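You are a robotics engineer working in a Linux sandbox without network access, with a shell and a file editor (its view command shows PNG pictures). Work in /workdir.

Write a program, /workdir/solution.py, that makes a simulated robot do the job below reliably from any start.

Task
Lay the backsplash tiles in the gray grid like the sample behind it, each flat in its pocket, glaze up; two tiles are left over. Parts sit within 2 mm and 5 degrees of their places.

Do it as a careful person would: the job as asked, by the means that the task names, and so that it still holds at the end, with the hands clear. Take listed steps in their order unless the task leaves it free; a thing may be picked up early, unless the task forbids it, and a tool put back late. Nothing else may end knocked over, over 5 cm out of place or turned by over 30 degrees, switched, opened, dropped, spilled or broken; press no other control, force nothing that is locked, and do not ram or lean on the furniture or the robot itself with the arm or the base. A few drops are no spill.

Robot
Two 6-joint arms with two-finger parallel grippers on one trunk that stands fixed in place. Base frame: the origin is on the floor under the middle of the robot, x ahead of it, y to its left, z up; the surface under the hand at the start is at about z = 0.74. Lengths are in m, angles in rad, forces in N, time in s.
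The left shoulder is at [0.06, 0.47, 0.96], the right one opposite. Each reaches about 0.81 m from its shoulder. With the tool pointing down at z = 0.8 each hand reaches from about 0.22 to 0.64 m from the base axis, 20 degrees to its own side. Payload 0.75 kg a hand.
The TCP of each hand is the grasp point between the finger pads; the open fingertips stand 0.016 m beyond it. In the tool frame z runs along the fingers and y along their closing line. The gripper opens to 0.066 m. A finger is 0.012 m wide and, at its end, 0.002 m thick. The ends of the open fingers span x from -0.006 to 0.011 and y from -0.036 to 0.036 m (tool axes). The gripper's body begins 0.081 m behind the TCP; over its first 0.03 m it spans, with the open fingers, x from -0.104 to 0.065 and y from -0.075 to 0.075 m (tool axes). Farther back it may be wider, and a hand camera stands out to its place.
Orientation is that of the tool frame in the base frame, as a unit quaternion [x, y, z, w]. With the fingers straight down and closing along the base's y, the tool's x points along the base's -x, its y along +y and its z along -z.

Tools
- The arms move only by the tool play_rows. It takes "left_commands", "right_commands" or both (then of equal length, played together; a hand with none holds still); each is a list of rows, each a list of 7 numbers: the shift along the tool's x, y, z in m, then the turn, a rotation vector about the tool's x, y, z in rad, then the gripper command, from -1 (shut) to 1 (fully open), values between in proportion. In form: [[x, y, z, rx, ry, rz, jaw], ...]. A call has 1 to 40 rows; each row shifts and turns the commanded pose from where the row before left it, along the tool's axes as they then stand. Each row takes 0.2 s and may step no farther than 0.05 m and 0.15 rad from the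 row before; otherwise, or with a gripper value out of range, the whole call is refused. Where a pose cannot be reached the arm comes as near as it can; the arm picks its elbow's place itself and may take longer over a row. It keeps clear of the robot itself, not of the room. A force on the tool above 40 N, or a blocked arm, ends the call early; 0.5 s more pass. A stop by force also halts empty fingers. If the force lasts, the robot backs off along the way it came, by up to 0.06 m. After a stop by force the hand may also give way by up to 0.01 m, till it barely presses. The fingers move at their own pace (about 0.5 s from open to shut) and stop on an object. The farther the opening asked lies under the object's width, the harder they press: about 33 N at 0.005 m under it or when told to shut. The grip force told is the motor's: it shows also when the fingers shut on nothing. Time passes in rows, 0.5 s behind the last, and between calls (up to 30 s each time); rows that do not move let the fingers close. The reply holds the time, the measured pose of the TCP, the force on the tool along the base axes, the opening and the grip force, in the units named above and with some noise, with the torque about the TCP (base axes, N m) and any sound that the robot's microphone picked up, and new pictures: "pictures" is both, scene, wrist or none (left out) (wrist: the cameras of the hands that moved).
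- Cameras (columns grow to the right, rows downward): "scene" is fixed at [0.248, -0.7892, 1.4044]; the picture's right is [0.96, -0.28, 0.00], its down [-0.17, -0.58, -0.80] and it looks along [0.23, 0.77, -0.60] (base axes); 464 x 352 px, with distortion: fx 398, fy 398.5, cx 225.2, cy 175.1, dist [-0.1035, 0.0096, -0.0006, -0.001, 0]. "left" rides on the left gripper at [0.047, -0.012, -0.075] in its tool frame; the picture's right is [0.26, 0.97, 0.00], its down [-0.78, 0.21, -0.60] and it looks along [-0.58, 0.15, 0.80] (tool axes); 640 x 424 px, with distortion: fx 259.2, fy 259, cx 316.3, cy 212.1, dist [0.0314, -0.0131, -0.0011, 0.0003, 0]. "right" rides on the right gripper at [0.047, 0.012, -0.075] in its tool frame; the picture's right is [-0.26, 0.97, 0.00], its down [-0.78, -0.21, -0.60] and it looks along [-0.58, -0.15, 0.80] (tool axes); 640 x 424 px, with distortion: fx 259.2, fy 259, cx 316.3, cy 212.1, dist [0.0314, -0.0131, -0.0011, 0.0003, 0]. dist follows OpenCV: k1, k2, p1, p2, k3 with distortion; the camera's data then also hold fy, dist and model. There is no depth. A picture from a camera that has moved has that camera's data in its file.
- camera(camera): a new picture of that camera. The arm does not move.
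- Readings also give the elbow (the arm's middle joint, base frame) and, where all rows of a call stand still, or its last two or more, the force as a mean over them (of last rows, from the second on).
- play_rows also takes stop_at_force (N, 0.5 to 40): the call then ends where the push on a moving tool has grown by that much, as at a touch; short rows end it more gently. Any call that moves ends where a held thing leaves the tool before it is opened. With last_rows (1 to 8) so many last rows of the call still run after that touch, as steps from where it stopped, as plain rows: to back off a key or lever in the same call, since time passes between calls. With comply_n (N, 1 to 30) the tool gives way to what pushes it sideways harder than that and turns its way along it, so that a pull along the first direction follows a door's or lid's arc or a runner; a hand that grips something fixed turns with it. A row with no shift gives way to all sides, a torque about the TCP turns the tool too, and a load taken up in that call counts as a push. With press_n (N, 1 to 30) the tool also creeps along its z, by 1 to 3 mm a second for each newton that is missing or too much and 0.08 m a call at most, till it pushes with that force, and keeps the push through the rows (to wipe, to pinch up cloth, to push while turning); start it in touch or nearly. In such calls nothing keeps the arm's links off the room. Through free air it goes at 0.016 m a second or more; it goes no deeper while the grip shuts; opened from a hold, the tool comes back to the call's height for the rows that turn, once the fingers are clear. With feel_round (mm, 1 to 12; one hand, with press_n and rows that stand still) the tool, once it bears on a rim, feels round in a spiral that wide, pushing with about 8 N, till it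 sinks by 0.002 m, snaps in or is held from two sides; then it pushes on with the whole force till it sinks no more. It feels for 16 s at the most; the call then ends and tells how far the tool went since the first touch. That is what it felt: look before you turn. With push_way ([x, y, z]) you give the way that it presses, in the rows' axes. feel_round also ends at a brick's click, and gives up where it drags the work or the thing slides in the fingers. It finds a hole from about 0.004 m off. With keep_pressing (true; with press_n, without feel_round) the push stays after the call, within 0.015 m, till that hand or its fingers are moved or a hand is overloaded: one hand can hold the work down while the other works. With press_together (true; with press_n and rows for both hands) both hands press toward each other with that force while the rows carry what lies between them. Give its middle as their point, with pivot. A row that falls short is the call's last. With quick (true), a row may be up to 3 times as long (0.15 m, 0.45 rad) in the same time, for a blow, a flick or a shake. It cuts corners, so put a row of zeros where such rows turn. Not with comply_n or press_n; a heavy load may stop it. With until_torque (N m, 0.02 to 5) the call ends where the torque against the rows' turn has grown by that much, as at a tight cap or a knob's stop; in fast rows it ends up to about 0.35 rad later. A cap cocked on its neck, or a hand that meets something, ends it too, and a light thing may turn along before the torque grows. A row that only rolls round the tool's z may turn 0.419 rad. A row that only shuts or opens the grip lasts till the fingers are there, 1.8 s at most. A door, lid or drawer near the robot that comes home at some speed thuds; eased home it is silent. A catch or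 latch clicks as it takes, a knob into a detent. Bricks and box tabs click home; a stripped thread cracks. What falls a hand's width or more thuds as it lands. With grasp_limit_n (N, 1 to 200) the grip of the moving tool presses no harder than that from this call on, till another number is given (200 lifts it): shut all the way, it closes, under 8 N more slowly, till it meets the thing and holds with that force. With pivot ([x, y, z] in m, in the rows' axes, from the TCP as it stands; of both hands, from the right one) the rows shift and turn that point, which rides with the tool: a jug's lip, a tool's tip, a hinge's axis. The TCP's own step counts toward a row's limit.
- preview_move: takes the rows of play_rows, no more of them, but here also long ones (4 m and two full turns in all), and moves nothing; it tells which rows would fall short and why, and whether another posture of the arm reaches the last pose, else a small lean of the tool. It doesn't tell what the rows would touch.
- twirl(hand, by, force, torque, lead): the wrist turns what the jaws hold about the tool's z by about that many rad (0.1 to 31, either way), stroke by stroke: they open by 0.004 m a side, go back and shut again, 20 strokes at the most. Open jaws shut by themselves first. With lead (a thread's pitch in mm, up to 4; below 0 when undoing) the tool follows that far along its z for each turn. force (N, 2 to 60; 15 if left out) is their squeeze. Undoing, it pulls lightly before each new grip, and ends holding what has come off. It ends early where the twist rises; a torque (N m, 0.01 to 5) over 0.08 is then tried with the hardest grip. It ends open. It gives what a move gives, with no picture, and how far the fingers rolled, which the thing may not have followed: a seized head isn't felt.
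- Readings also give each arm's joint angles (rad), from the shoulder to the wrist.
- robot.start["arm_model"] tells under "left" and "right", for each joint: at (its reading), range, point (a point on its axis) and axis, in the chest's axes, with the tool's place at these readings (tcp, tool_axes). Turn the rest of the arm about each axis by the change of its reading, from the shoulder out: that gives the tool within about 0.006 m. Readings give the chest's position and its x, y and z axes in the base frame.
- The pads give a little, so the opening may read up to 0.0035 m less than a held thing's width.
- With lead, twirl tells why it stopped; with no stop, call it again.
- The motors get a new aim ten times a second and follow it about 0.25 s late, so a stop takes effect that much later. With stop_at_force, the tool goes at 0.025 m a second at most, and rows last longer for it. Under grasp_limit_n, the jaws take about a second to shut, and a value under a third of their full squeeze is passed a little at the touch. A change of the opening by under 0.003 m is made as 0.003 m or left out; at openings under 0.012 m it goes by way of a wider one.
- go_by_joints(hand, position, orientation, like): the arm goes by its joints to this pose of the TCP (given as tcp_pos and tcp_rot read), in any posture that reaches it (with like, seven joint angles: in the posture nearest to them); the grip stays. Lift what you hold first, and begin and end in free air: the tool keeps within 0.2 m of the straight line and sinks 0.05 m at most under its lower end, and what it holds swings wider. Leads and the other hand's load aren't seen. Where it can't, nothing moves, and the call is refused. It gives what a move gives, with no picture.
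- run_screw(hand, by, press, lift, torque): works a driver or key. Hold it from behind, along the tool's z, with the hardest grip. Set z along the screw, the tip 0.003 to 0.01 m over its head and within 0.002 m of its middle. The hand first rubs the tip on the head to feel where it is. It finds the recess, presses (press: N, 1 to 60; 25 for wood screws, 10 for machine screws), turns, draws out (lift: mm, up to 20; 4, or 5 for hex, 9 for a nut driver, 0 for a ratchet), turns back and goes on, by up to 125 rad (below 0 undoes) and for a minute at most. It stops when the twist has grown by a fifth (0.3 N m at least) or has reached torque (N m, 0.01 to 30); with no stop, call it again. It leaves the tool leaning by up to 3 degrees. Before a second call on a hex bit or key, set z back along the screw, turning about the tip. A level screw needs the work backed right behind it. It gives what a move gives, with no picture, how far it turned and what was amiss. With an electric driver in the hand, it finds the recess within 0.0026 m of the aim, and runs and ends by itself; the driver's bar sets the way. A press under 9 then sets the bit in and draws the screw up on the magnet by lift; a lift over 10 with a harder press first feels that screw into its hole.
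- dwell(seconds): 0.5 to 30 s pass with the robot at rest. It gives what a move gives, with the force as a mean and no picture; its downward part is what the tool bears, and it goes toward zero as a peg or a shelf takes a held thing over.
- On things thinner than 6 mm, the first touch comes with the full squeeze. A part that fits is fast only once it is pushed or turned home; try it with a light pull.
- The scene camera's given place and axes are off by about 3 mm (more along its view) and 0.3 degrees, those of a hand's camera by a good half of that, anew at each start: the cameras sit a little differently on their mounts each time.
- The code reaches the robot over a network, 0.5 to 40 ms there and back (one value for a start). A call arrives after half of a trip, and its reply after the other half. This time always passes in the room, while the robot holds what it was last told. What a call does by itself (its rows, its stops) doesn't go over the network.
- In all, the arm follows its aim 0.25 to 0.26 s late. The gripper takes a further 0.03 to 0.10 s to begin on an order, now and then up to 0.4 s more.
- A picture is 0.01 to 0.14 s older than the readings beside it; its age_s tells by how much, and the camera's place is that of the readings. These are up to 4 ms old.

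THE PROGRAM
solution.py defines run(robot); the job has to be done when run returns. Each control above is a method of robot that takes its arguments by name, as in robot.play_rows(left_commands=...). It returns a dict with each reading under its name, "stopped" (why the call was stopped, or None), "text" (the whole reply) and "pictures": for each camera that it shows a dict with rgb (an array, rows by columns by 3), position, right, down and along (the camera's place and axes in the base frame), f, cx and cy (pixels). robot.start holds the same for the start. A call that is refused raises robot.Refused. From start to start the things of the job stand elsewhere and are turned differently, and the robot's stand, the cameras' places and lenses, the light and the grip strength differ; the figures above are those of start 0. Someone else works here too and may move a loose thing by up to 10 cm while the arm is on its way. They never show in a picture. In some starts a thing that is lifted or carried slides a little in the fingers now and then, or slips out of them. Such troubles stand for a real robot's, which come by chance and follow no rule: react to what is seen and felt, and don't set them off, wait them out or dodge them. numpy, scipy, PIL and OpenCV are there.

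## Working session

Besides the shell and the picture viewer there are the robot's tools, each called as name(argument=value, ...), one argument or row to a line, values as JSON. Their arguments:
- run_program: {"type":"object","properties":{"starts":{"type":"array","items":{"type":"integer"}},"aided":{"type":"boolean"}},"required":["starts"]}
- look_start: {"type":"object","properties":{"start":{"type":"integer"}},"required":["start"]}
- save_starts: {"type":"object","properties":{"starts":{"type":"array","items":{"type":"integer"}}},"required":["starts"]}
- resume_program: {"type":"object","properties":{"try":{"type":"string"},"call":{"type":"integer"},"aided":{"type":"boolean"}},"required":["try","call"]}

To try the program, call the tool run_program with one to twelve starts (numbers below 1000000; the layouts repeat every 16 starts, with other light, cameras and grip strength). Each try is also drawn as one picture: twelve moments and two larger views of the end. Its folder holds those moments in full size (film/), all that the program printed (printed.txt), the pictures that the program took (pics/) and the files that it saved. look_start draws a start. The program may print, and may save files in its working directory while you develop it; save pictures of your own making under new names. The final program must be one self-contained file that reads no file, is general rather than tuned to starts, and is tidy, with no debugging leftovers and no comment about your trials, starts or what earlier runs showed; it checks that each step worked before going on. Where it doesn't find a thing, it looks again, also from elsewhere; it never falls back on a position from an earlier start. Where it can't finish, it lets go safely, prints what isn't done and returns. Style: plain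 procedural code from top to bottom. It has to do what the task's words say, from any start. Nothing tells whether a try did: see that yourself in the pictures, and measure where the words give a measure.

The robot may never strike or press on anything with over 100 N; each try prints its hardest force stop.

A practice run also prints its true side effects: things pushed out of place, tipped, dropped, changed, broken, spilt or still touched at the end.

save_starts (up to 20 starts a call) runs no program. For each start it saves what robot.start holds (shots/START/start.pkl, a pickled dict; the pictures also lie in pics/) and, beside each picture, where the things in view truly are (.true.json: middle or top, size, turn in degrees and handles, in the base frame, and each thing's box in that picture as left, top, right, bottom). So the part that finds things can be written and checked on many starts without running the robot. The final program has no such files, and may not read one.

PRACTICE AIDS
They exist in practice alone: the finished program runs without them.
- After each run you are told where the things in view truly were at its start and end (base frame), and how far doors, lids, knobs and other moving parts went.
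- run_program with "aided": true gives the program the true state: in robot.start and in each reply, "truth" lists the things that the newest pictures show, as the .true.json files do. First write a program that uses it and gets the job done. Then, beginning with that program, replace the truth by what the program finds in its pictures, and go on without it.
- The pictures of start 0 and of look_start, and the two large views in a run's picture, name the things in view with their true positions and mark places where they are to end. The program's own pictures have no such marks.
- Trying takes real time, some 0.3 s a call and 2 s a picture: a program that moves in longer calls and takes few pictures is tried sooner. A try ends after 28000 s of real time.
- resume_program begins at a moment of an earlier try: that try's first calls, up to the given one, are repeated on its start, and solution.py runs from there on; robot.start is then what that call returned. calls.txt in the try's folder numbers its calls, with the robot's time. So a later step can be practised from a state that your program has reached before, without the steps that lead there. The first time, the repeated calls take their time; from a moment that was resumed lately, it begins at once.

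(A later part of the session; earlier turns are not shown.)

```bash
cd /workdir; cat src/c_arm.py src/d_plan.py
```

```text
# ---------------------------------------------------------------- the arms
# A joint rests within a band of friction round its aim plus its sag: it stops short whichever way it came.
BAND = np.array([6.5, 15, 10, 3, 2, 5]) / 1000
JITTER = np.array([1.2, 1.8, 2.2, 1.3, 1.8, 1.3]) / 1000      # scatter of a joint that is moved
SHOULDER_JOINT = np.array([0, 1.0, 0, 0, 0, 0])


def read_pose(reply, hand):
    return pose(Rotation.from_quat(reply[hand + "_tcp_rot"]).as_matrix(), reply[hand + "_tcp_pos"])


def take_readings(job, reply):
    for hand, arm in job["arms"].items():
        joints = np.delete(reply[hand + "_joint angles"], 2)
        arm["q"] = inverse(hand, read_pose(reply, hand), joints)
        arm["width"] = reply[hand + "_grip_width"]
        arm["squeeze"] = reply[hand + "_gripper_force"]
    job["reply"] = reply


def new_arm(start, hand):
    nominal = inv(read_pose(start, hand)) @ camera_pose(start["pictures"][hand])
    return dict(hand=hand, jaw=1.0, aim=None, offsets=np.zeros(6), camera=nominal, mount=nominal, nominal=nominal,
                lag={1: -BAND.copy(), -1: BAND.copy()}, load=0.0, held=None)


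def camera_at(arm, q=None):
    return forward(arm["hand"], (arm["q"] if q is None else q) + arm["offsets"]) @ arm["camera"]


def tool_at(arm, q=None):
    """Where the fingers truly are at these readings."""
    return camera_at(arm, q) @ inv(arm["mount"])


def joints_for(arm, T, near=None):
    near = None if near is None else near + arm["offsets"]
    return inverse(arm["hand"], T @ arm["mount"] @ inv(arm["camera"]), near) - arm["offsets"]


def sag(arm, q):
    """How far the joints hang from their aims under the weight of the arm and its load."""
    upper = OFFSET * np.cos(q[1]) + UPPER * np.sin(q[1])
    fore = FORE * np.sin(q[1] + q[2])
    T = forward(arm["hand"], q)
    turn = -SIDE[arm["hand"]] * q[0]
    out = HAND * (T[0, 2] * np.cos(turn) + T[1, 2] * np.sin(turn))
    weight = 9.81 * arm["load"]
    elbow = 10.5 * fore + 2.6 * out + weight * (fore + out)
    return np.array([0, 0.00315 * (elbow + (18.1 + weight) * upper), 0.0033 * elbow, 0, 0, 0])


def play(job, arm, aims, rest=2):
    """Lead the motors through these aims, a row each."""
    aims = [*aims] + [aims[-1] if aims else arm["aim"]] * rest
    while aims:
        part, aims = aims[:40], aims[40:]
        poses = [forward(arm["hand"], aim) for aim in [arm["aim"], *part]]
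        rows = [[*untwist(inv(A) @ B).round(9).tolist(), arm["jaw"]] for A, B in zip(poses, poses[1:])]
        reply = job["robot"].play_rows(**{arm["hand"] + "_commands": rows})
        arm["aim"] = part[-1]
        take_readings(job, reply)
        trace_call(arm, part)  #dbg
        if reply["stopped"]:
            print("The", arm["hand"], "arm was stopped:", reply["stopped"])
            set_aim(job, arm, aim_for(arm, arm["q"] - [0, 0.01, 0, 0, 0, 0], -SHOULDER_JOINT))
            return False
    return True


def set_aim(job, arm, aim):
    """Give the motors this very aim, by the joints. Only in free air."""
    T = forward(arm["hand"], aim)
    try:
        take_readings(job, job["robot"].go_by_joints(hand=arm["hand"], position=T[:3, 3].tolist(),
                                                     orientation=Rotation.from_matrix(T[:3, :3]).as_quat().tolist(),
                                                     like=np.insert(aim, 2, 0).tolist()))
        arm["aim"] = aim
    except job["robot"].Refused as refusal:
        print("The", arm["hand"], "arm could not go by its joints:", refusal)
        arm["aim"] = arm["q"]


def fine_steps(arm, route, pace):
    """Aims along a route of joint angles, near enough to each other to be rows."""
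    aims = []
    for a, b in zip(route, route[1:]):
        count = 1
        while True:
            part = [a + (b - a) * i / count for i in range(count + 1)]
            poses = [forward(arm["hand"], q) for q in part]
            steps = np.array([untwist(inv(A) @ B) for A, B in zip(poses, poses[1:])])
            if np.linalg.norm(steps[:, :3], axis=1).max() <= pace and np.linalg.norm(steps[:, 3:], axis=1).max() < 0.145:
                break
            count += 1
        aims += part[1:]
    return aims


def aim_for(arm, q, way):
    """The aim that brings the joints to q when they move this way (0: it holds them there)."""
    lag = np.where(way > 0, arm["lag"][1], np.where(way < 0, arm["lag"][-1], (arm["lag"][1] + arm["lag"][-1]) / 2))
    return np.clip(q - sag(arm, q) - lag, LOW, HIGH)


def learn_lag(arm, way, gain):
    seen = arm["q"] - arm["aim"] - sag(arm, arm["q"])
    for sign, lag in arm["lag"].items():
        lag += gain * (way == sign) * np.clip(seen - lag, -0.01, 0.01)
        lag[:] = np.clip(lag, -sign * BAND - 0.02, -sign * BAND + 0.02)


def follow(job, arm, route, pace=0.03, learn=0.3):
    """Move along a route of joint angles, making up for sag and friction. The slack is taken up first."""
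    steps = np.diff([arm["q"], *route], axis=0)
    ways = np.where(abs(steps) > 0.002, np.sign(steps), 0)
    aims = [arm["aim"], aim_for(arm, arm["q"], ways[0])] + [aim_for(arm, q, way) for q, way in zip(route, ways)]
    done = play(job, arm, fine_steps(arm, aims, pace))
    if done:
        learn_lag(arm, ways[-1], learn)
    return done


def straight(arm, T, start=None, step=0.015):
    """The route of joint angles along a straight line to the tool pose T."""
    q = arm["q"] if start is None else start
    A = tool_at(arm, q)
    turn = untwist(inv(A) @ T)[3:]
    count = int(max(1, np.ceil(np.linalg.norm(T[:3, 3] - A[:3, 3]) / step), np.ceil(np.linalg.norm(turn) / 0.12)))
    route = []
    for part in np.arange(1, count + 1) / count:
        R = A[:3, :3] @ twist(np.r_[0, 0, 0, turn * part])[:3, :3]
        q = joints_for(arm, pose(R, A[:3, 3] + (T[:3, 3] - A[:3, 3]) * part), q)
        route.append(q)
    return route


def miss(arm, part, target, q=None):
    """Shift and turn, in the target's axes, still wanted of a frame that rides on the tool."""
    return -untwist(inv(target) @ tool_at(arm, q) @ part)


def settle(job, arm, part, target, allowed, slope=(0, 0), tries=8):
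    """Bring a frame that rides on the tool to the target, within what is allowed of each shift and turn.

    An error in height is taken along the slope. The last bit is left to the wrist where it can do it,
    since the large joints move in coarser steps."""
    def error(q):
        wanted = miss(arm, part, target, q)
        return (wanted - wanted[2] * np.r_[slope, 0, 0, 0, 0]) / allowed

    for n in range(tries):
        now = error(arm["q"])
        if abs(now).max() < 1 + 0.1 * max(0, n - 3):
            trace("settled", n, now * allowed * 1000)  #dbg
            return True
        J = np.stack([(now - error(arm["q"] + 1e-5 * e)) / 1e-5 for e in np.eye(6)], 1)
        choices = []
        for large in np.ndindex(2, 2, 2):
            A = J * np.r_[large, 1, 1, 1]
            step = np.linalg.solve(A.T @ A + 100 * np.eye(6), A.T @ now)
            choices.append((((now - A @ step) ** 2).sum() + ((A * JITTER) ** 2).sum(), step))
        step = min(choices, key=lambda choice: choice[0])[1]
        way = np.where(abs(step) > 0.0005, np.sign(step), 0)
        if not play(job, arm, fine_steps(arm, [arm["aim"], aim_for(arm, arm["q"] + step, way)], 0.03), rest=1):
            return False
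        learn_lag(arm, way, 0.4)
    trace("unsettled", error(arm["q"]) * allowed * 1000)  #dbg
    return abs(error(arm["q"])).max() < 2


def sinking(arm, part):
    """How a frame on the tool moves in its own axes for each radian of the shoulder joint."""
    return untwist(inv(tool_at(arm) @ part) @ tool_at(arm, arm["q"] + 1e-4 * SHOULDER_JOINT) @ part)[:3] / 1e-4


def slope_down(arm, part):
    """How far that frame stands aside, along its x and y, for each step of height on that way."""
    way = sinking(arm, part)
    return way[:2] / way[2]


def sink(job, arm, part, height):
    """Lower a frame on the tool to this height by the shoulder alone, while friction holds the other joints."""
    for share in (0.7, 1, 1):
        left = (tool_at(arm) @ part)[2, 3] - height
        if left < 0.0005:
            return True
        q = arm["q"] + SHOULDER_JOINT * share * left / abs(sinking(arm, part)[2])
        aim = aim_for(arm, q, SHOULDER_JOINT)
        if share == 1 and arm["aim"][1] > aim[1] - (q - arm["q"])[1]:
            aim[1] = min(arm["aim"][1] + (q - arm["q"])[1], aim[1] + 0.004)
        if not play(job, arm, fine_steps(arm, [arm["aim"], aim], 0.008), rest=1):
            return False
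    return (tool_at(arm) @ part)[2, 3] - height < 0.001


def relax(job, arm):
    """Put the aims amid the friction, so that the arm neither creeps nor presses."""
    return play(job, arm, fine_steps(arm, [arm["aim"], aim_for(arm, arm["q"], np.zeros(6))], 0.03), rest=0)


def set_opening(job, arm, opening, rest=2):
    arm["jaw"] = float(np.clip(2 * opening / OPEN - 1, -1, 1))
    return play(job, arm, [], rest=rest)


def look(job, arm):
    """A new picture from this hand's camera, with the camera's true place."""
    reply = job["robot"].play_rows(**{arm["hand"] + "_commands": [[0, 0, 0, 0, 0, 0, arm["jaw"]]]}, pictures="wrist")
    take_readings(job, reply)
    return dict(make_view(reply["pictures"][arm["hand"]], arm["mount"], arm["width"]), arm=arm, q=arm["q"], pose=camera_at(arm))


# ---------------------------------------------------------------- calibration
def calibrate(job):
    """Find each arm's joint offsets and camera place, and the grid's places, from the sightings of the grid."""
    arms, sightings = list(job["arms"].values()), job["sightings"]
    known = np.array([[*G[:2, 3], yaw_of(G)] for G in job["places"]]).ravel()
    first = np.concatenate([np.r_[arm["offsets"], untwist(inv(arm["mount"]) @ arm["camera"])] for arm in arms] + [known])
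    spread = np.tile([0.015, 0.02, 0.02, 0.05, 0.05, 0.05] + [0.0007] * 3 + [0.003] * 3, 2)

    def adopt(x):
        for arm, own in zip(arms, x[:24].reshape(2, 12)):
            arm["offsets"], arm["camera"] = own[:6], arm["mount"] @ twist(own[6:])
        job["places"] = [flat(*place, FLOOR) for place in x[24:].reshape(-1, 3)]
        job["grid"] = job["places"][-1]

    def misfit(x):
        adopt(x)
        return np.concatenate([s["weight"] @ untwist(inv(s["pose"]) @ inv(camera_at(s["arm"], s["q"])) @ job["places"][s["place"]])
                               for s in sightings] + [x[:24] / spread, x[24:] - known])

    result = least_squares(misfit, first, loss="soft_l1", f_scale=2, x_scale=np.r_[spread, known * 0 + 0.01], max_nfev=15)
    return np.linalg.norm(misfit(result.x)[:6 * len(sightings)].reshape(-1, 6), axis=1)


def note_sighting(job, arm, view, fit):
    scatter = np.linalg.inv(fit["sharp"] + np.eye(6)) + np.diag([0.0004] * 3 + [0.0015] * 3) ** 2
    job["sightings"].append(dict(arm=arm, q=view["q"], pose=fit["pose"], place=len(job["places"]) - 1,
                                 weight=np.linalg.inv(np.linalg.cholesky(scatter))))


def find_grid(job, view, guess, span, turn, covers=()):
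    """The best fit of the grid within span and turn (degrees) of a guess in the room, or None."""
    shades = {tile["pocket"]: tile["shade"] for tile in job["tiles"] if tile["laid"]}
    turns = np.radians(np.arange(-turn, turn + 1, 4))
    fits = [fit_grid(view, T, [0.03] * 3 + [0.15] * 3, (10, 8, 6, 6, 4, 4, 3, 2, 2, 2), list(shades), covers)
            for T in search_grid(view, inv(view["pose"]) @ guess, span, turns, 3 if turn < 30 else 6, shades)]
    best = max(fits, key=lambda fit: fit["count"])
    return best if best["count"] > 100 and best["share"] > 0.68 else None


# ---------------------------------------------------------------- room for the hand
DEPTH = 0.004           # the fingertips hold a tile this far below its top
CARRY = 0.782           # the lowest point of hand and load between places
TILTS = (0.05, 0.15, 0.25, 0.33, 0.4, 0.47, 0.54, 0.6)
# How much wider than a tile the fingers open, the margin that they then keep from other things, and the cost.
GAPS = ((0.014, 0.003, 0), (0.007, 0.001, 1), (0.0025, -0.0005, 2))
BODY = np.array([[x, y, -0.081] for x in (-0.104, -0.06, -0.02, 0.02, 0.065) for y in np.linspace(-0.075, 0.075, 7)]
                + [[0.07, y, -0.058] for y in (-0.04, 0, 0.04)]
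                + [[x, y, -0.15] for x in (-0.09, 0, 0.07) for y in (-0.07, 0, 0.07)])
PLATE = pose(p=(0, 0, 0.835)), np.array([0.21, 0.7])        # the robot's base plate
FINGER_POINTS = np.vstack(FINGER + [FINGER_EDGES[:, 1]])


def both_fingers(points, opening):
    finger = points + [0, opening / 2, 0]
    return np.vstack([finger, finger * [1, -1, 1]])


def hand_points(opening, tips=True):
    return np.vstack([BODY, both_fingers(FINGER_POINTS[tips | (FINGER_POINTS[:, 2] < 0)], opening)])


def laid(job):
    return [tile["pocket"] for tile in job["tiles"] if tile["laid"]]


def in_hand(job):
    return [arm["held"]["tile"] for arm in job["arms"].values() if arm["held"]]


def loose(job, skip=None):
    return [tile for tile in job["tiles"] if not tile["laid"] and not any(tile is other for other in [skip, *in_hand(job)])]


def as_boxes(things):
    """Upright boxes for headroom(), from the pose of each one's top and its half sizes."""
    return np.array([inv(on_table(T, T[2, 3])) for T, _ in things]), np.array([half for _, half in things])


def obstacles(job, skip=None):
    """What stands on the table, roughly and with a margin. The grid comes last."""
    things = [PLATE] + [(tile["pose"], tile["half"] + 0.003) for tile in loose(job, skip)]
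    for front, top in ((-0.05, 0.05), (-0.025, 0.1), (0.004, 0.157)):
        things.append((job["sample"] @ pose(p=(0, (0.1 + front) / 2, top)), np.array([0.136, (0.1 - front) / 2])))
    return as_boxes(things + [(raised(job["grid"], THICK if laid(job) else RIB), BOARD + 0.003)])


def near_things(job, skip, margin):
    """What the fingertips may meet: the board, its ribs and each tile."""
    things = [(job["grid"], BOARD), (raised(job["grid"], RIB), half_size((8, 4)) + GROUT)]
    things += [(job["grid"] @ seat(k)[0], seat(k)[1]) for k in laid(job)]
    things += [(tile["pose"], tile["half"]) for tile in loose(job, skip)]
    return as_boxes([(T, half + margin) for T, half in things])


def headroom(boxes, points):
    """The least height of the points above whatever lies under them."""
    local = np.einsum("bij,pj->bpi", boxes[0][:, :3, :3], points) + boxes[0][:, None, :3, 3]
    over = (abs(local[..., :2]) < boxes[1][:, None]).all(2)
    return min(points[:, 2].min() - TABLE, local[over, 2].min(initial=1.0))


def reachable(q, margin=1.0):
    room = margin * np.array([0.05, 0.02, 0.3, 0.05, 0.05, 0.06])
    return (q > LOW + room).all() and (q < HIGH - room).all()


def can_stand(arm, boxes, T, opening, tips=True, margin=1.0):
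    """The joint angles for a tool pose, if the arm reaches it and can lift from it, and the hand has room."""
    q = joints_for(arm, T)
    fine = (reachable(q, margin) and reachable(joints_for(arm, raised(T, 0.035), q), margin)
            and (T[:3, 3] - HAND * T[:3, 2])[0] > 0.2 and headroom(boxes, carry(T, hand_points(opening, tips))) > 0.003)
    return q if fine else None


# ---------------------------------------------------------------- choosing how to carry a tile
def quarter_turns(T, half):
    """The tile's frames whose y side fits between the fingers."""
    turned = [(T @ pose(rz(k * np.pi / 2)), half[::-1] if k % 2 else half) for k in range(4)]
    return [(frame, size) for frame, size in turned if 2 * size[1] < OPEN - 0.008]


def grip_pose(half, tilt, back=0.0, skew=0.0, roll=0.0, depth=DEPTH):
    """The tool in a tile's frame, with the fingers leaning by tilt and set back from the middle."""
    R = rx(roll) @ rz(skew) @ leaning(0, tilt)
    along = -back * (half[0] - 0.008) - np.interp(tilt, [0.05, 0.5], [0.0045, 0.001])
    return pose(R, [along, 0, -depth] - R @ TIP)


def grips(job, T, half, skip, rough=False):
    """The ways in which a hand reaches a tile that lies at T. Rough ones lie askew, and serve only to shift it.

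    A stretched arm costs more, since it moves in coarser steps."""
    boxes, ways = obstacles(job, skip), []
    twists = [(skew, roll) for skew in np.arange(-0.8, 0.9, 0.2) for roll in (0, -0.1, 0.1)] if rough else [(0, 0)]
    for arm in job["arms"].values():
        for frame, size in quarter_turns(T, half):
            for tilt in TILTS[1::2] if rough else TILTS:
                for back in (0, 0.45, 0.9)[:3 - rough] if size[0] > 0.02 else (0,):
                    for skew, roll in twists:
                        grip = grip_pose(size, tilt, back, skew, roll, DEPTH + 0.0012 * rough)
                        width = (2 * size[1] + 0.01 * abs(np.sin(skew))) / np.cos(skew)
                        q = can_stand(arm, boxes, frame @ grip, width + 0.014, tips=False) if width < 0.056 else None
                        if q is not None:
                            cost = (np.interp(tilt, [0, 0.4, 0.47, 0.6], [0.6, 0, 0.1, 0.9]) + 50 * back * size[0]
                                    + 6 * abs(skew) + 8 * abs(roll) + 0.025 / (HIGH[1] - q[1])
                                    + np.interp(q[2], [0.5, 0.8, 1.1], [1.0, 0.35, 0]))
                            ways.append(dict(arm=arm, frame=frame, half=size, grip=grip, q=q, width=width, cost=cost,
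                                             kind=(arm["hand"], *size.round(4), tilt, back)))
    return ways


def takes(job, tile, rough=False):
    """The ways to take a tile. Where it is hemmed in, the fingers open less and may go less deep."""
    near, ways = [near_things(job, tile, margin) for _, margin, _ in GAPS], []
    for way in grips(job, tile["pose"], tile["half"], tile, rough):
        choices = []
        for boxes, (gap, margin, cost) in zip(near, GAPS):
            tips = carry(way["frame"] @ way["grip"], both_fingers(FINGER_END, way["width"] + gap))
            short = max(0, margin - headroom(boxes, tips))
            choices.append((cost + 1200 * short, short, gap))
        hemmed, short, gap = min(choices)
        if short < 0.0025:
            ways.append(dict(way, grip=raised(way["grip"], short), gap=gap, hemmed=hemmed, cost=way["cost"] + hemmed))
    return ways


def crowding(job, way):
    """How many of the two fingers come down beside a laid tile."""
    tips = carry(way["frame"] @ way["grip"], both_fingers(FINGER_END, way["width"] + 0.005))
    boxes = near_things(job, None, 0.003)
    return sum(headroom(boxes, finger) < 0.001 for finger in np.split(tips, 2))


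def approach(job, way):
    """By which hand and from which side a pocket is reached."""
    return way["arm"]["hand"], round(yaw_of(inv(job["grid"]) @ way["frame"]) / (np.pi / 2)) % 4


def lays(job, tile):
    """The ways to hold a tile in its pocket."""
    middle, half = seat(tile["pocket"])
    others = dict(job, tiles=[other for other in job["tiles"] if other is not tile])
    return [dict(way, cost=way["cost"] + 0.8 * crowding(others, way) + 0.5 * tile["approaches"].count(approach(job, way)))
            for way in grips(job, job["grid"] @ middle, half, tile)]


def easiest(ways, count):
    return sorted(ways, key=lambda way: way["cost"])[:count]


def swing(a, b):
    return 0.15 * abs(a["q"] - b["q"]).max()


def disc(radius):
    return np.array([[r * np.cos(a), r * np.sin(a), 0] for r in (0, radius / 2, radius) for a in np.arange(0, 6.28, 0.35)])


def free_spots(job, tile):
    """Places on the near part of the table with room for the tile and the fingers, nearest to the middle first."""
    boxes, room = obstacles(job, tile), disc(np.linalg.norm(tile["half"]) + 0.012)
    spots = [np.array([x, y, TABLE + 0.005]) for x in np.arange(0.32, 0.56, 0.03) for y in np.arange(-0.3, 0.31, 0.03)]
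    spots.sort(key=lambda spot: np.hypot(spot[0] - 0.33, spot[1]))
    return [spot for spot in spots if headroom(boxes, room + spot) > 0]


def stop_over(job, tile, firsts, seconds):
    """A way to take the tile and a place to set it down, from where it can go on to its pocket."""
    boxes, plans = obstacles(job, tile), []
    firsts = [way for arm in job["arms"].values() for way in easiest([way for way in firsts if way["arm"] is arm], 2)]
    for spot in free_spots(job, tile):
        for yaw in np.arange(0, 6.28, np.pi / 6):
            T = flat(spot[0], spot[1], yaw, FLOOR)
            for first in firsts:
                q = can_stand(first["arm"], boxes, T @ first["grip"], first["width"] + 0.014, margin=2)
                if q is None:
                    continue
                put = dict(first, frame=T, q=q)
                onward = next((way["cost"] for way in easiest(seconds, 12) for frame, size in quarter_turns(T, first["half"])
                               if np.allclose(size, way["half"])
                               and can_stand(way["arm"], boxes, frame @ way["grip"], way["width"] + 0.014, margin=3) is not None), None)
                if onward is not None:
                    plans.append((first["cost"] + swing(first, put) + onward, first, put))
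        if len(plans) > 40:
            break
    return min(plans, key=lambda plan: plan[0]) if plans else None


def plan_move(job, tile, seconds):
    """How to take a tile and where to bring it: (take, put, whether put is its pocket), or None."""
    firsts = takes(job, tile)
    if not firsts:
        return None
    direct = min(((first["hemmed"] + second["cost"] + swing(first, second), first, second) for second in seconds
                  for first in firsts if first["kind"] == second["kind"]), key=lambda plan: plan[0], default=None)
    least = min(way["hemmed"] for way in firsts) + min(way["cost"] for way in seconds)
    if direct is None or direct[0] > least + 2.0 + 2 * tile["stops"]:
        staged = stop_over(job, tile, firsts, seconds)
        if staged:
            return staged[1], staged[2], False
    return direct and (direct[1], direct[2], True)


# ---------------------------------------------------------------- getting about
def travel(job, arm, T):
    """Go to a tool pose: up, then level and low across the table, drawn in where something is in the way."""
    points = hand_points(arm["width"])
    if arm["held"]:
        points = np.vstack([points, carry(arm["held"]["part"], corners(arm["held"]["half"]))])
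    boxes = obstacles(job)
    height = CARRY + 0.015 * any(tile["lost"] or tile["astray"] for tile in loose(job))
    up = np.array([0, -1.0, 0, 0, 1, 0])

    def lowest(q):
        return carry(tool_at(arm, q), points)[:, 2].min()

    rise = straight(arm, raised(tool_at(arm), max(0, height - lowest(arm["q"]))))
    first, last = rise[-1], joints_for(arm, raised(T, max(0, height - lowest(joints_for(arm, T)))))
    parts = np.linspace(0, 1, 3 + int(abs((last - first) * [10, 10, 10, 7, 7, 7]).max()))[1:-1]
    for draw_in, over in ((0, 0), (0.2, 0), (0.4, 0), (0.6, 0), (0.4, 0.05), (0.5, 0.1), (0.6, 0.16)):
        route = []
        for part in parts:
            bump = np.sin(np.pi * part) ** 0.6
            q = first + (last - first) * part + bump * draw_in * np.array([0, -0.5, 1, 0, -0.5, 0])
            level = lowest(first) + (lowest(last) - lowest(first)) * part + bump * over
            for _ in range(2):
                q = q + up * np.clip((level - lowest(q)) * 0.01 / (lowest(q + 0.01 * up) - lowest(q)), -0.3, 0.3)
            route.append(np.clip(q, LOW, HIGH))
        if min(headroom(boxes, carry(tool_at(arm, q), points)) for q in route) > 0.01:
            break
    trace("travel", draw_in, over, len(parts))  #dbg
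    if not follow(job, arm, rise + route + [last] + straight(arm, T, last)[:-1] + [joints_for(arm, T)], 0.04, learn=0):
        return False
    set_aim(job, arm, arm["aim"])
    return abs(miss(arm, np.eye(4), T)[:3]).max() < 0.015


def parking(arm):
    side = SIDE[arm["hand"]]
    return pose(leaning(-0.6 * side, 0), (0.28, 0.36 * side, 0.95))


def park(job, arm):
    return np.linalg.norm(tool_at(arm)[:3, 3] - parking(arm)[:3, 3]) < 0.03 or travel(job, arm, parking(arm))


def make_way(job, arm):
    """Park the other arm."""
    return all(park(job, other) for other in job["arms"].values() if other is not arm)
```

```bash
cd /workdir; sed -n 1,340p src/f_work.py
```

```text
# ---------------------------------------------------------------- taking a tile
def nearest_frame(T, half, wanted):
    """The frame of a tile at T that is turned most like the wanted one."""
    period = np.pi / 2 if np.isclose(half[0], half[1]) else np.pi
    return T @ pose(rz(period * np.round(wrap(yaw_of(wanted) - yaw_of(T)) / period)))


def well_seen(fit):
    return fit["share"] > 0.6 and fit["sides"][::2].max() > 0.3 and fit["sides"][1::2].max() > 0.2


def vantage(job, way, skip):
    """A tool pose above a grip, from where the camera sees the tile well and from another side than at the grip."""
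    arm, frame, boxes = way["arm"], way["frame"], obstacles(job, skip)
    outline = carry(frame, tile_edges(np.ones(3), way["half"] + 0.004)[0])

    def slant(T):
        eye = (T @ arm["mount"])[:3, 3] - frame[:3, 3]
        return eye[:2] / eye[2]

    def worth(T):
        q = joints_for(arm, T)
        sight = sample(arm["lens"]["free"], project(arm["lens"], carry(inv(T @ arm["mount"]), outline))) > 5
        fine = reachable(q) and abs(q - way["q"]).max() < 1 and headroom(boxes, carry(T, hand_points(OPEN))) > 0.01
        return 5 * fine + 2 * min(sight.mean(), 0.8) + min(0.45, np.linalg.norm(slant(T) - slant(raised(frame, 0.012) @ way["grip"])))

    return max((pose(p=rz(yaw_of(frame)) @ [ahead, aside, 0.04]) @ frame @ way["grip"]
                for ahead in (0, -0.025, 0.03, 0.055) for aside in (0, -0.045, 0.045)), key=worth)


def sight_tile(job, tile, way):
    """Look at a loose tile from two places, ending right above the grip. Returns its frame, or None."""
    arm, half, was = way["arm"], way["half"], tile["pose"]
    lean = [0.02 if tile["astray"] else 0.005] * 2
    first = look_from(job, arm, vantage(job, way, tile))
    if first is None:
        return None
    seen = any(tile is other for other in note_tiles(job, first))
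    frame = nearest_frame(tile["pose"] @ inv(was) @ way["frame"], half, way["frame"])
    fit = fit_tile([first], frame, half, [0.002, 0.002, 0.002, *lean, 0.02] if tile["astray"] else [0.005, 0.005, 0.002, *lean, 0.05],
                   search=8 if seen else 12 if tile["astray"] else 24)
    trace("first", seen, round(fit["share"], 2), fit["sides"], untwist(inv(way["frame"]) @ fit["pose"]) * 1000)  #dbg
    moved = untwist(inv(way["frame"]) @ fit["pose"])
    tile["lost"] = not seen and not well_seen(fit)
    if not well_seen(fit) or np.linalg.norm(moved[:2]) > 0.015 or abs(moved[5]) > 0.15:
        return None
    above = raised(fit["pose"], way["frame"][2, 3] - fit["pose"][2, 3] + 0.014) @ way["grip"]
    room = headroom(near_things(job, tile, 0.004), carry(above, both_fingers(FINGER_END, OPEN)))
    if not follow(job, arm, straight(arm, raised(above, max(0, 0.008 - room)))):
        return None
    fit = fit_tile([first, look(job, arm)], fit["pose"], half, [0.002, 0.002, 0.003, *lean, 0.02], search=12)
    trace("second", round(fit["share"], 2), fit["sides"], untwist(inv(way["frame"]) @ fit["pose"]) * 1000)  #dbg
    return fit["pose"] if well_seen(fit) else None


def take(job, tile, way):
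    """Close the fingers on a loose tile. Returns whether they hold it."""
    arm, part, frame = way["arm"], inv(way["grip"]), sight_tile(job, tile, way)
    if frame is None:
        return False
    set_opening(job, arm, way["width"] + way["gap"], rest=2 if way["hemmed"] else 0)
    height, slope = 0.006 if way["hemmed"] else 0.0015, slope_down(arm, part)
    above = frame @ pose(p=(*(0.4 * height * slope), height))
    if not (follow(job, arm, straight(arm, raised(above, 0.0015) @ way["grip"]))
            and settle(job, arm, part, above, np.array([0.0015, min(0.001, way["gap"] / 6), 0.0015, 0.015, 0.03, 0.02]), slope)):
        return False
    sink(job, arm, part, frame[2, 3])
    trace("down", way["gap"], miss(arm, inv(way["grip"]), frame) * 1000)  #dbg
    if miss(arm, part, frame)[2] < -0.0025:
        return False
    relax(job, arm)
    set_opening(job, arm, 0, rest=4)
    trace("shut", arm["width"], arm["squeeze"], miss(arm, inv(way["grip"]), frame) * 1000)  #dbg
    grasp = squared(inv(tool_at(arm)) @ frame)
    arm["held"] = dict(tile=tile, half=way["half"], grasp=grasp, part=grasp)
    arm["load"] = 2200 * THICK * 4 * way["half"].prod()
    return gripped(arm)


def squared(part):
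    """A held tile's frame in the tool's as the pads leave it: amid the fingers and square to them."""
    turn = np.arctan2(part[2, 0], part[0, 0])
    return pose(ry(-turn) @ np.diag([1.0, -1, -1]), part[:3, 3] * [1, 0, 1])


def gripped(arm):
    return abs(arm["width"] + 0.0012 - 2 * arm["held"]["half"][1]) < 0.003


def let_go(job, arm, gap):
    """Open the fingers this much wider than the tile, and note it as lying right under where it was held."""
    held = arm["held"]
    upright = pose(rz(np.pi / 2 * (held["half"][0] < held["half"][1])))
    held["tile"].update(pose=on_table(tool_at(arm) @ held["part"] @ upright, FLOOR), weight=0, astray=False)
    relax(job, arm)
    arm["held"], arm["load"] = None, 0.0
    set_opening(job, arm, 2 * held["half"][1] + gap, rest=3)


def see_held(arm, view):
    """Measure anew how the tile sits in the fingers: first as it was taken, then as if it had slid."""
    held, tool = arm["held"], tool_at(arm, view["q"])
    for x, z, pitch, search in ((0.0015, 0.0008, 0.01, 8), (0.005, 0.003, 0.15, 36)):
        fit = fit_tile([view], tool @ held["grasp"], held["half"], [x, 0.0003, z, 0.005, pitch, 0.005], search=search)
        trace("held", round(fit["share"], 2), fit["sides"], untwist(inv(tool @ held["grasp"]) @ fit["pose"]) * 1000)  #dbg
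        if fit["share"] > 0.7 and fit["sides"][::2].max() > 0.5:
            held["part"] = inv(tool) @ fit["pose"]
            if search > 8:
                held["grasp"] = squared(held["part"])
            return True
    return False


def set_down(job, arm, frame):
    """Put the held tile on the table at this place. Returns whether it lies there."""
    held = arm["held"]
    if not (travel(job, arm, raised(frame, CARRY - TABLE) @ inv(held["part"])) and gripped(arm)):
        return False
    see_held(arm, look(job, arm))
    follow(job, arm, straight(arm, raised(frame, 0.006) @ inv(held["part"])))
    sink(job, arm, held["part"], FLOOR)
    trace("set down", miss(arm, held["part"], frame) * 1000)  #dbg
    if miss(arm, held["part"], frame)[2] < -0.007 or not gripped(arm):
        return False
    let_go(job, arm, 0.014)
    held["tile"]["stops"] += 1
    return True


def empty_hand(job, arm):
    """After a step has failed: put down what the hand still holds, or note that it has lost it."""
    held = arm["held"]
    if not held:
        return
    places = [flat(x, y, yaw, FLOOR) for x, y, _ in free_spots(job, held["tile"]) for yaw in np.arange(0, 6.28, np.pi / 6)]
    boxes, tried = obstacles(job), []
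    for frame in places:
        if not gripped(arm) or len(tried) > 3:
            break
        q = can_stand(arm, boxes, frame @ inv(held["part"]), OPEN, tips=False, margin=2)
        if q is not None and all(np.linalg.norm(frame[:2, 3] - spot) > 0.08 for spot in tried):
            tried.append(frame[:2, 3])
            if set_down(job, arm, frame):
                return
    let_go(job, arm, 0.002)
    held["tile"].update(lost=True, fell=True)
    follow(job, arm, straight(arm, raised(tool_at(arm), 0.012)), learn=0)


def shift_tile(job, tile):
    """Take a tile that no straight grip reaches in a skew one. Draw it nearer, barely lifted, if it lies on the table."""
    for way in easiest(takes(job, tile, rough=True), 1):
        trace("shift", way["arm"]["hand"], way["cost"], way["gap"])  #dbg
        arm, boxes = way["arm"], obstacles(job, tile)
        inward = (shoulder(arm["hand"]) - tile["pose"][:3, 3]) * [1, 1, 0]
        shifts = [rz(turn) @ inward * length / np.linalg.norm(inward) for length in (0.07, 0.04) for turn in (0, 0.4, -0.4, 0.8, -0.8)]
        ring = tile["pose"][:3, 3] + disc(np.linalg.norm(tile["half"])) - [0, 0, 0.005]
        shift = next((shift for shift in shifts if headroom(boxes, ring + shift) > 0), shifts[5])
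        take(job, tile, way)
        if arm["held"] and not tile["astray"]:
            end = pose(p=shift) @ tool_at(arm)
            route = straight(arm, raised(tool_at(arm), 0.004))
            route += straight(arm, raised(end, 0.004), route[-1], 0.008)
            follow(job, arm, route + straight(arm, end, route[-1]), 0.012)
            trace("dragged", arm["width"], shift)  #dbg
            let_go(job, arm, 0.02)
            tile["lost"] = True
        empty_hand(job, arm)


# ---------------------------------------------------------------- laying a tile
def see_grid(job, view, covers=(), guess=None):
    """Measure the grid anew in a near view: about the guess, about its last place, then farther round.

    Returns its pose, or None."""
    eye = inv(view["pose"])
    covers = [(eye @ T, half) for T, half in [*covers, *((tile["pose"], tile["half"]) for tile in loose(job))]]
    for start, shift, turn, search in [(guess, 0.0015, 0.004, 12), (job["grid"], 0.004, 0.012, 26), (None, 0.002, 0.006, 14)]:
        if search == 14:
            found = find_grid(job, view, job["grid"], 0.13, 48, covers)
            trace("grid searched", found and (found["count"], round(found["share"], 2)))  #dbg
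            start = found and on_table(view["pose"] @ found["pose"], FLOOR)
        if start is None:
            continue
        fit = fit_grid(view, eye @ start, [shift, shift, shift * 0.6, 0.003, 0.003, turn], (2, 1.5, 1.5), laid(job), covers, search)
        trace("grid", search, fit["count"], round(fit["share"], 2), round(fit["least"], 2), untwist(inv(start) @ view["pose"] @ fit["pose"]) * 1000)  #dbg
        if fit["count"] >= 24 and (fit["least"] > 0.62 or fit["share"] > 0.82):
            job["grid"] = on_table(view["pose"] @ fit["pose"], FLOOR)
            return view["pose"] @ fit["pose"]
    return None


def seek_grid(job, arm):
    """Look for the grid from farther off."""
    for spec in GRID_VIEWS:
        view = look_at(job, arm, *job["grid"][:2, 3], *spec)
        fit = view and find_grid(job, view, job["grid"], 0.16, 180)
        if fit:
            job["grid"] = on_table(view["pose"] @ fit["pose"], FLOOR)
            return True
    return False


def sight_pocket(job, arm, guess=None):
    """Look at the held tile and at the grid under it. Returns the grid's pose, or None."""
    view = look(job, arm)
    if not (gripped(arm) and see_held(arm, view)):
        return None
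    return see_grid(job, view, [(tool_at(arm, view["q"]) @ arm["held"]["part"], arm["held"]["half"])], guess)


def hover(job, arm, in_grid):
    """Carry the held tile till it is seen to hang over its pocket. Returns the grid's pose, or None."""
    for _ in range(3):
        tool = job["grid"] @ in_grid @ inv(arm["held"]["part"])
        if can_stand(arm, obstacles(job), tool, 2 * arm["held"]["half"][1], tips=False, margin=0.3) is None:
            return None
        if not travel(job, arm, raised(tool, 0.022)):
            return None
        grid = sight_pocket(job, arm)
        if grid is None or np.linalg.norm(miss(arm, arm["held"]["part"], grid @ in_grid)[:2]) < 0.012:
            return grid
    return None


def offside(arm, frame):
    """How far the held tile's lower corners stand beside those of this frame, and its middle above it."""
    points = corners(arm["held"]["half"])
    off = carry(inv(frame) @ tool_at(arm) @ arm["held"]["part"], points) - points
    return abs(off[:, :2]).max(), off[:, 2].mean()


def lower(job, arm, in_grid, rest):
    """Line the held tile up with its pocket by sight and lower it between the ribs, to this height above the floor.

    Returns whether it is where it drops into place when let go."""
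    under, allowed = pose(p=(0, 0, -THICK)), np.array([0.00035, 0.00035, 0.0012, 0.015, 0.02, 0.0004 / arm["held"]["half"].max()])
    grid, high = hover(job, arm, in_grid), True
    for n in range(6):
        if grid is None or not gripped(arm):
            return False
        part, target = arm["held"]["part"] @ under, grid @ in_grid @ under
        slope = slope_down(arm, part)
        above = pose(p=(*(0.0028 * slope), 0.0075))
        if high:
            follow(job, arm, straight(arm, raised(target, 0.016) @ inv(part)))
            settle(job, arm, part, raised(target, 0.016), np.array([0.0008, 0.0008, 0.002, 0.03, 0.03, 0.015]), tries=5)
        follow(job, arm, straight(arm, target @ above @ inv(part)), learn=0)
        settle(job, arm, part, target @ above, 2.5 * allowed, slope, 3)
        grid = sight_pocket(job, arm, grid) if gripped(arm) else None
        if grid is None:
            return False
        part, target = arm["held"]["part"] @ under, grid @ in_grid @ under
        high = offside(arm, grid @ in_grid)[1] > THICK - 0.0015
        if high or not settle(job, arm, part, target @ above, allowed, slope, 10) and n < 2:
            trace("again", high, miss(arm, part, target) * 1000)  #dbg
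            continue
        trace("over", n, rest, miss(arm, part, target) * 1000, slope, arm["q"], true_offset(job, arm["held"]["tile"]))  #dbg
        sink(job, arm, part, target[2, 3] + rest)
        if 0.003 < offside(arm, grid @ in_grid)[1] < 0.0038:
            sink(job, arm, part, target[2, 3] + 0.001)
        aside, height = offside(arm, grid @ in_grid)
        trace("landed" if height < 0.003 and aside < 0.0018 else "blocked", miss(arm, part, target) * 1000, round(aside * 1000, 1), true_offset(job, arm["held"]["tile"]))  #dbg
        if height < 0.003 and aside < 0.0018:
            return gripped(arm)
        grid = sight_pocket(job, arm, grid)
        if grid is not None:
            aside, height = offside(arm, grid @ in_grid)
            trace("seen", round(aside * 1000, 1), round(height * 1000, 1), true_offset(job, arm["held"]["tile"]))  #dbg
            if height < 0.0062 and aside < 0.0009 + 0.00015 * n:
                return True
    return False


def lay(job, tile, way):
    """Put the held tile into its pocket and let go."""
    arm, crowded = way["arm"], crowding(job, way)
    tile["approaches"].append(approach(job, way))
    if not lower(job, arm, inv(job["grid"]) @ way["frame"], 0.0018 if crowded else 0.001):
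        return
    let_go(job, arm, 0.0016 if crowded else 0.005)
    trace("released", crowded, arm["width"], true_offset(job, tile))  #dbg
    tile["laid"] = True
    follow(job, arm, straight(arm, raised(tool_at(arm), 0.012)), learn=0)


def reach_over(job, arm, in_grid, grip, opening):
    """Bring the empty hand over a frame on the grid, by sight. Returns that frame in the room, or None."""
    set_opening(job, arm, opening, rest=0)
    if not (make_way(job, arm) and travel(job, arm, raised(job["grid"] @ in_grid, 0.03) @ grip)):
        return None
    grid = see_grid(job, look(job, arm))
    if grid is None or np.linalg.norm(miss(arm, inv(grip), grid @ in_grid)[:2]) > 0.012:
        seek_grid(job, arm)
        return None
    return grid @ in_grid if follow(job, arm, straight(arm, raised(grid @ in_grid, 0.008) @ grip)) else None


def out_of_pocket(job, tile):
    """A tile's upper corners in its pocket's frame, and how far they stand beside and above their places."""
    middle, half = seat(tile["pocket"])
    points = carry(inv(job["grid"] @ middle) @ tile["pose"], corners(tile["half"], 0))
    return points, abs(abs(points[:, :2]) - half).max(), points[:, 2].max()


def nudge(job, tile):
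    """Push a tile that has caught on a rib into its pocket: the shut fingers skim the mosaic and meet its raised edge."""
    (middle, half), (points, aside, _), sides = seat(tile["pocket"]), out_of_pocket(job, tile), []
    for out in SIDES:
        ends, reach = points[np.argsort(points @ out)[2:]], abs(out[:2]) @ half
        caught = np.maximum(ends @ out - reach + 0.5 * ends[:, 2], 0.0005)
        spot = (0.2 + 0.6 * caught / caught.sum()) @ ends * [1, 1, 0]
        sides.append((caught.sum() + caught.max(), pose(rz(np.arctan2(out[1], out[0])), spot + out * (reach - spot @ out))))
    edge, boxes = middle @ max(sides, key=lambda side: side[0])[1], obstacles(job, tile)
    ways = [(2 * abs(skew) + abs(tilt - 0.2), arm, pose(rz(turn + skew)) @ grip_pose(np.zeros(2), tilt, depth=-0.0005))
            for arm in job["arms"].values() for turn in (-np.pi / 2, np.pi / 2) for skew in np.arange(-0.8, 0.9, 0.2) for tilt in TILTS]
    ways = [way for way in ways if can_stand(way[1], boxes, job["grid"] @ edge @ way[2], 0, False, 1.5) is not None]
    trace("nudge", ways and min(way[0] for way in ways), round(np.degrees(yaw_of(edge))), edge[:2, 3] * 1000 - middle[:2, 3] * 1000, true_offset(job, tile))  #dbg
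    if not ways:
        return
    _, arm, grip = min(ways, key=lambda way: way[0])
    edge = reach_over(job, arm, edge, grip, 0)
    if edge is None:
        return
    allowed = np.array([0.0005, 0.002, 0.0005, 0.05, 0.05, 0.05])
    for away, height in ((aside + 0.006, 0.005), (aside + 0.005, 0.0005), (0.002 + aside / 2, 0), (0.0012, 0)):
        target = edge @ pose(p=(away, 0, height))
        if not follow(job, arm, straight(arm, target @ grip), 0.008):
            break
        settle(job, arm, inv(grip), target, allowed * (1 + 300 * away), tries=3)
        trace("nudged", miss(arm, inv(grip), target) * 1000, true_offset(job, tile))  #dbg
    follow(job, arm, straight(arm, edge @ pose(p=(0.004, 0, 0.012)) @ grip), learn=0)


# ---------------------------------------------------------------- checking, and finding what has gone astray
def over_board(job, point, margin=0.0):
    return (abs(carry(inv(job["grid"]), point))[:2] < BOARD + margin).all()
```

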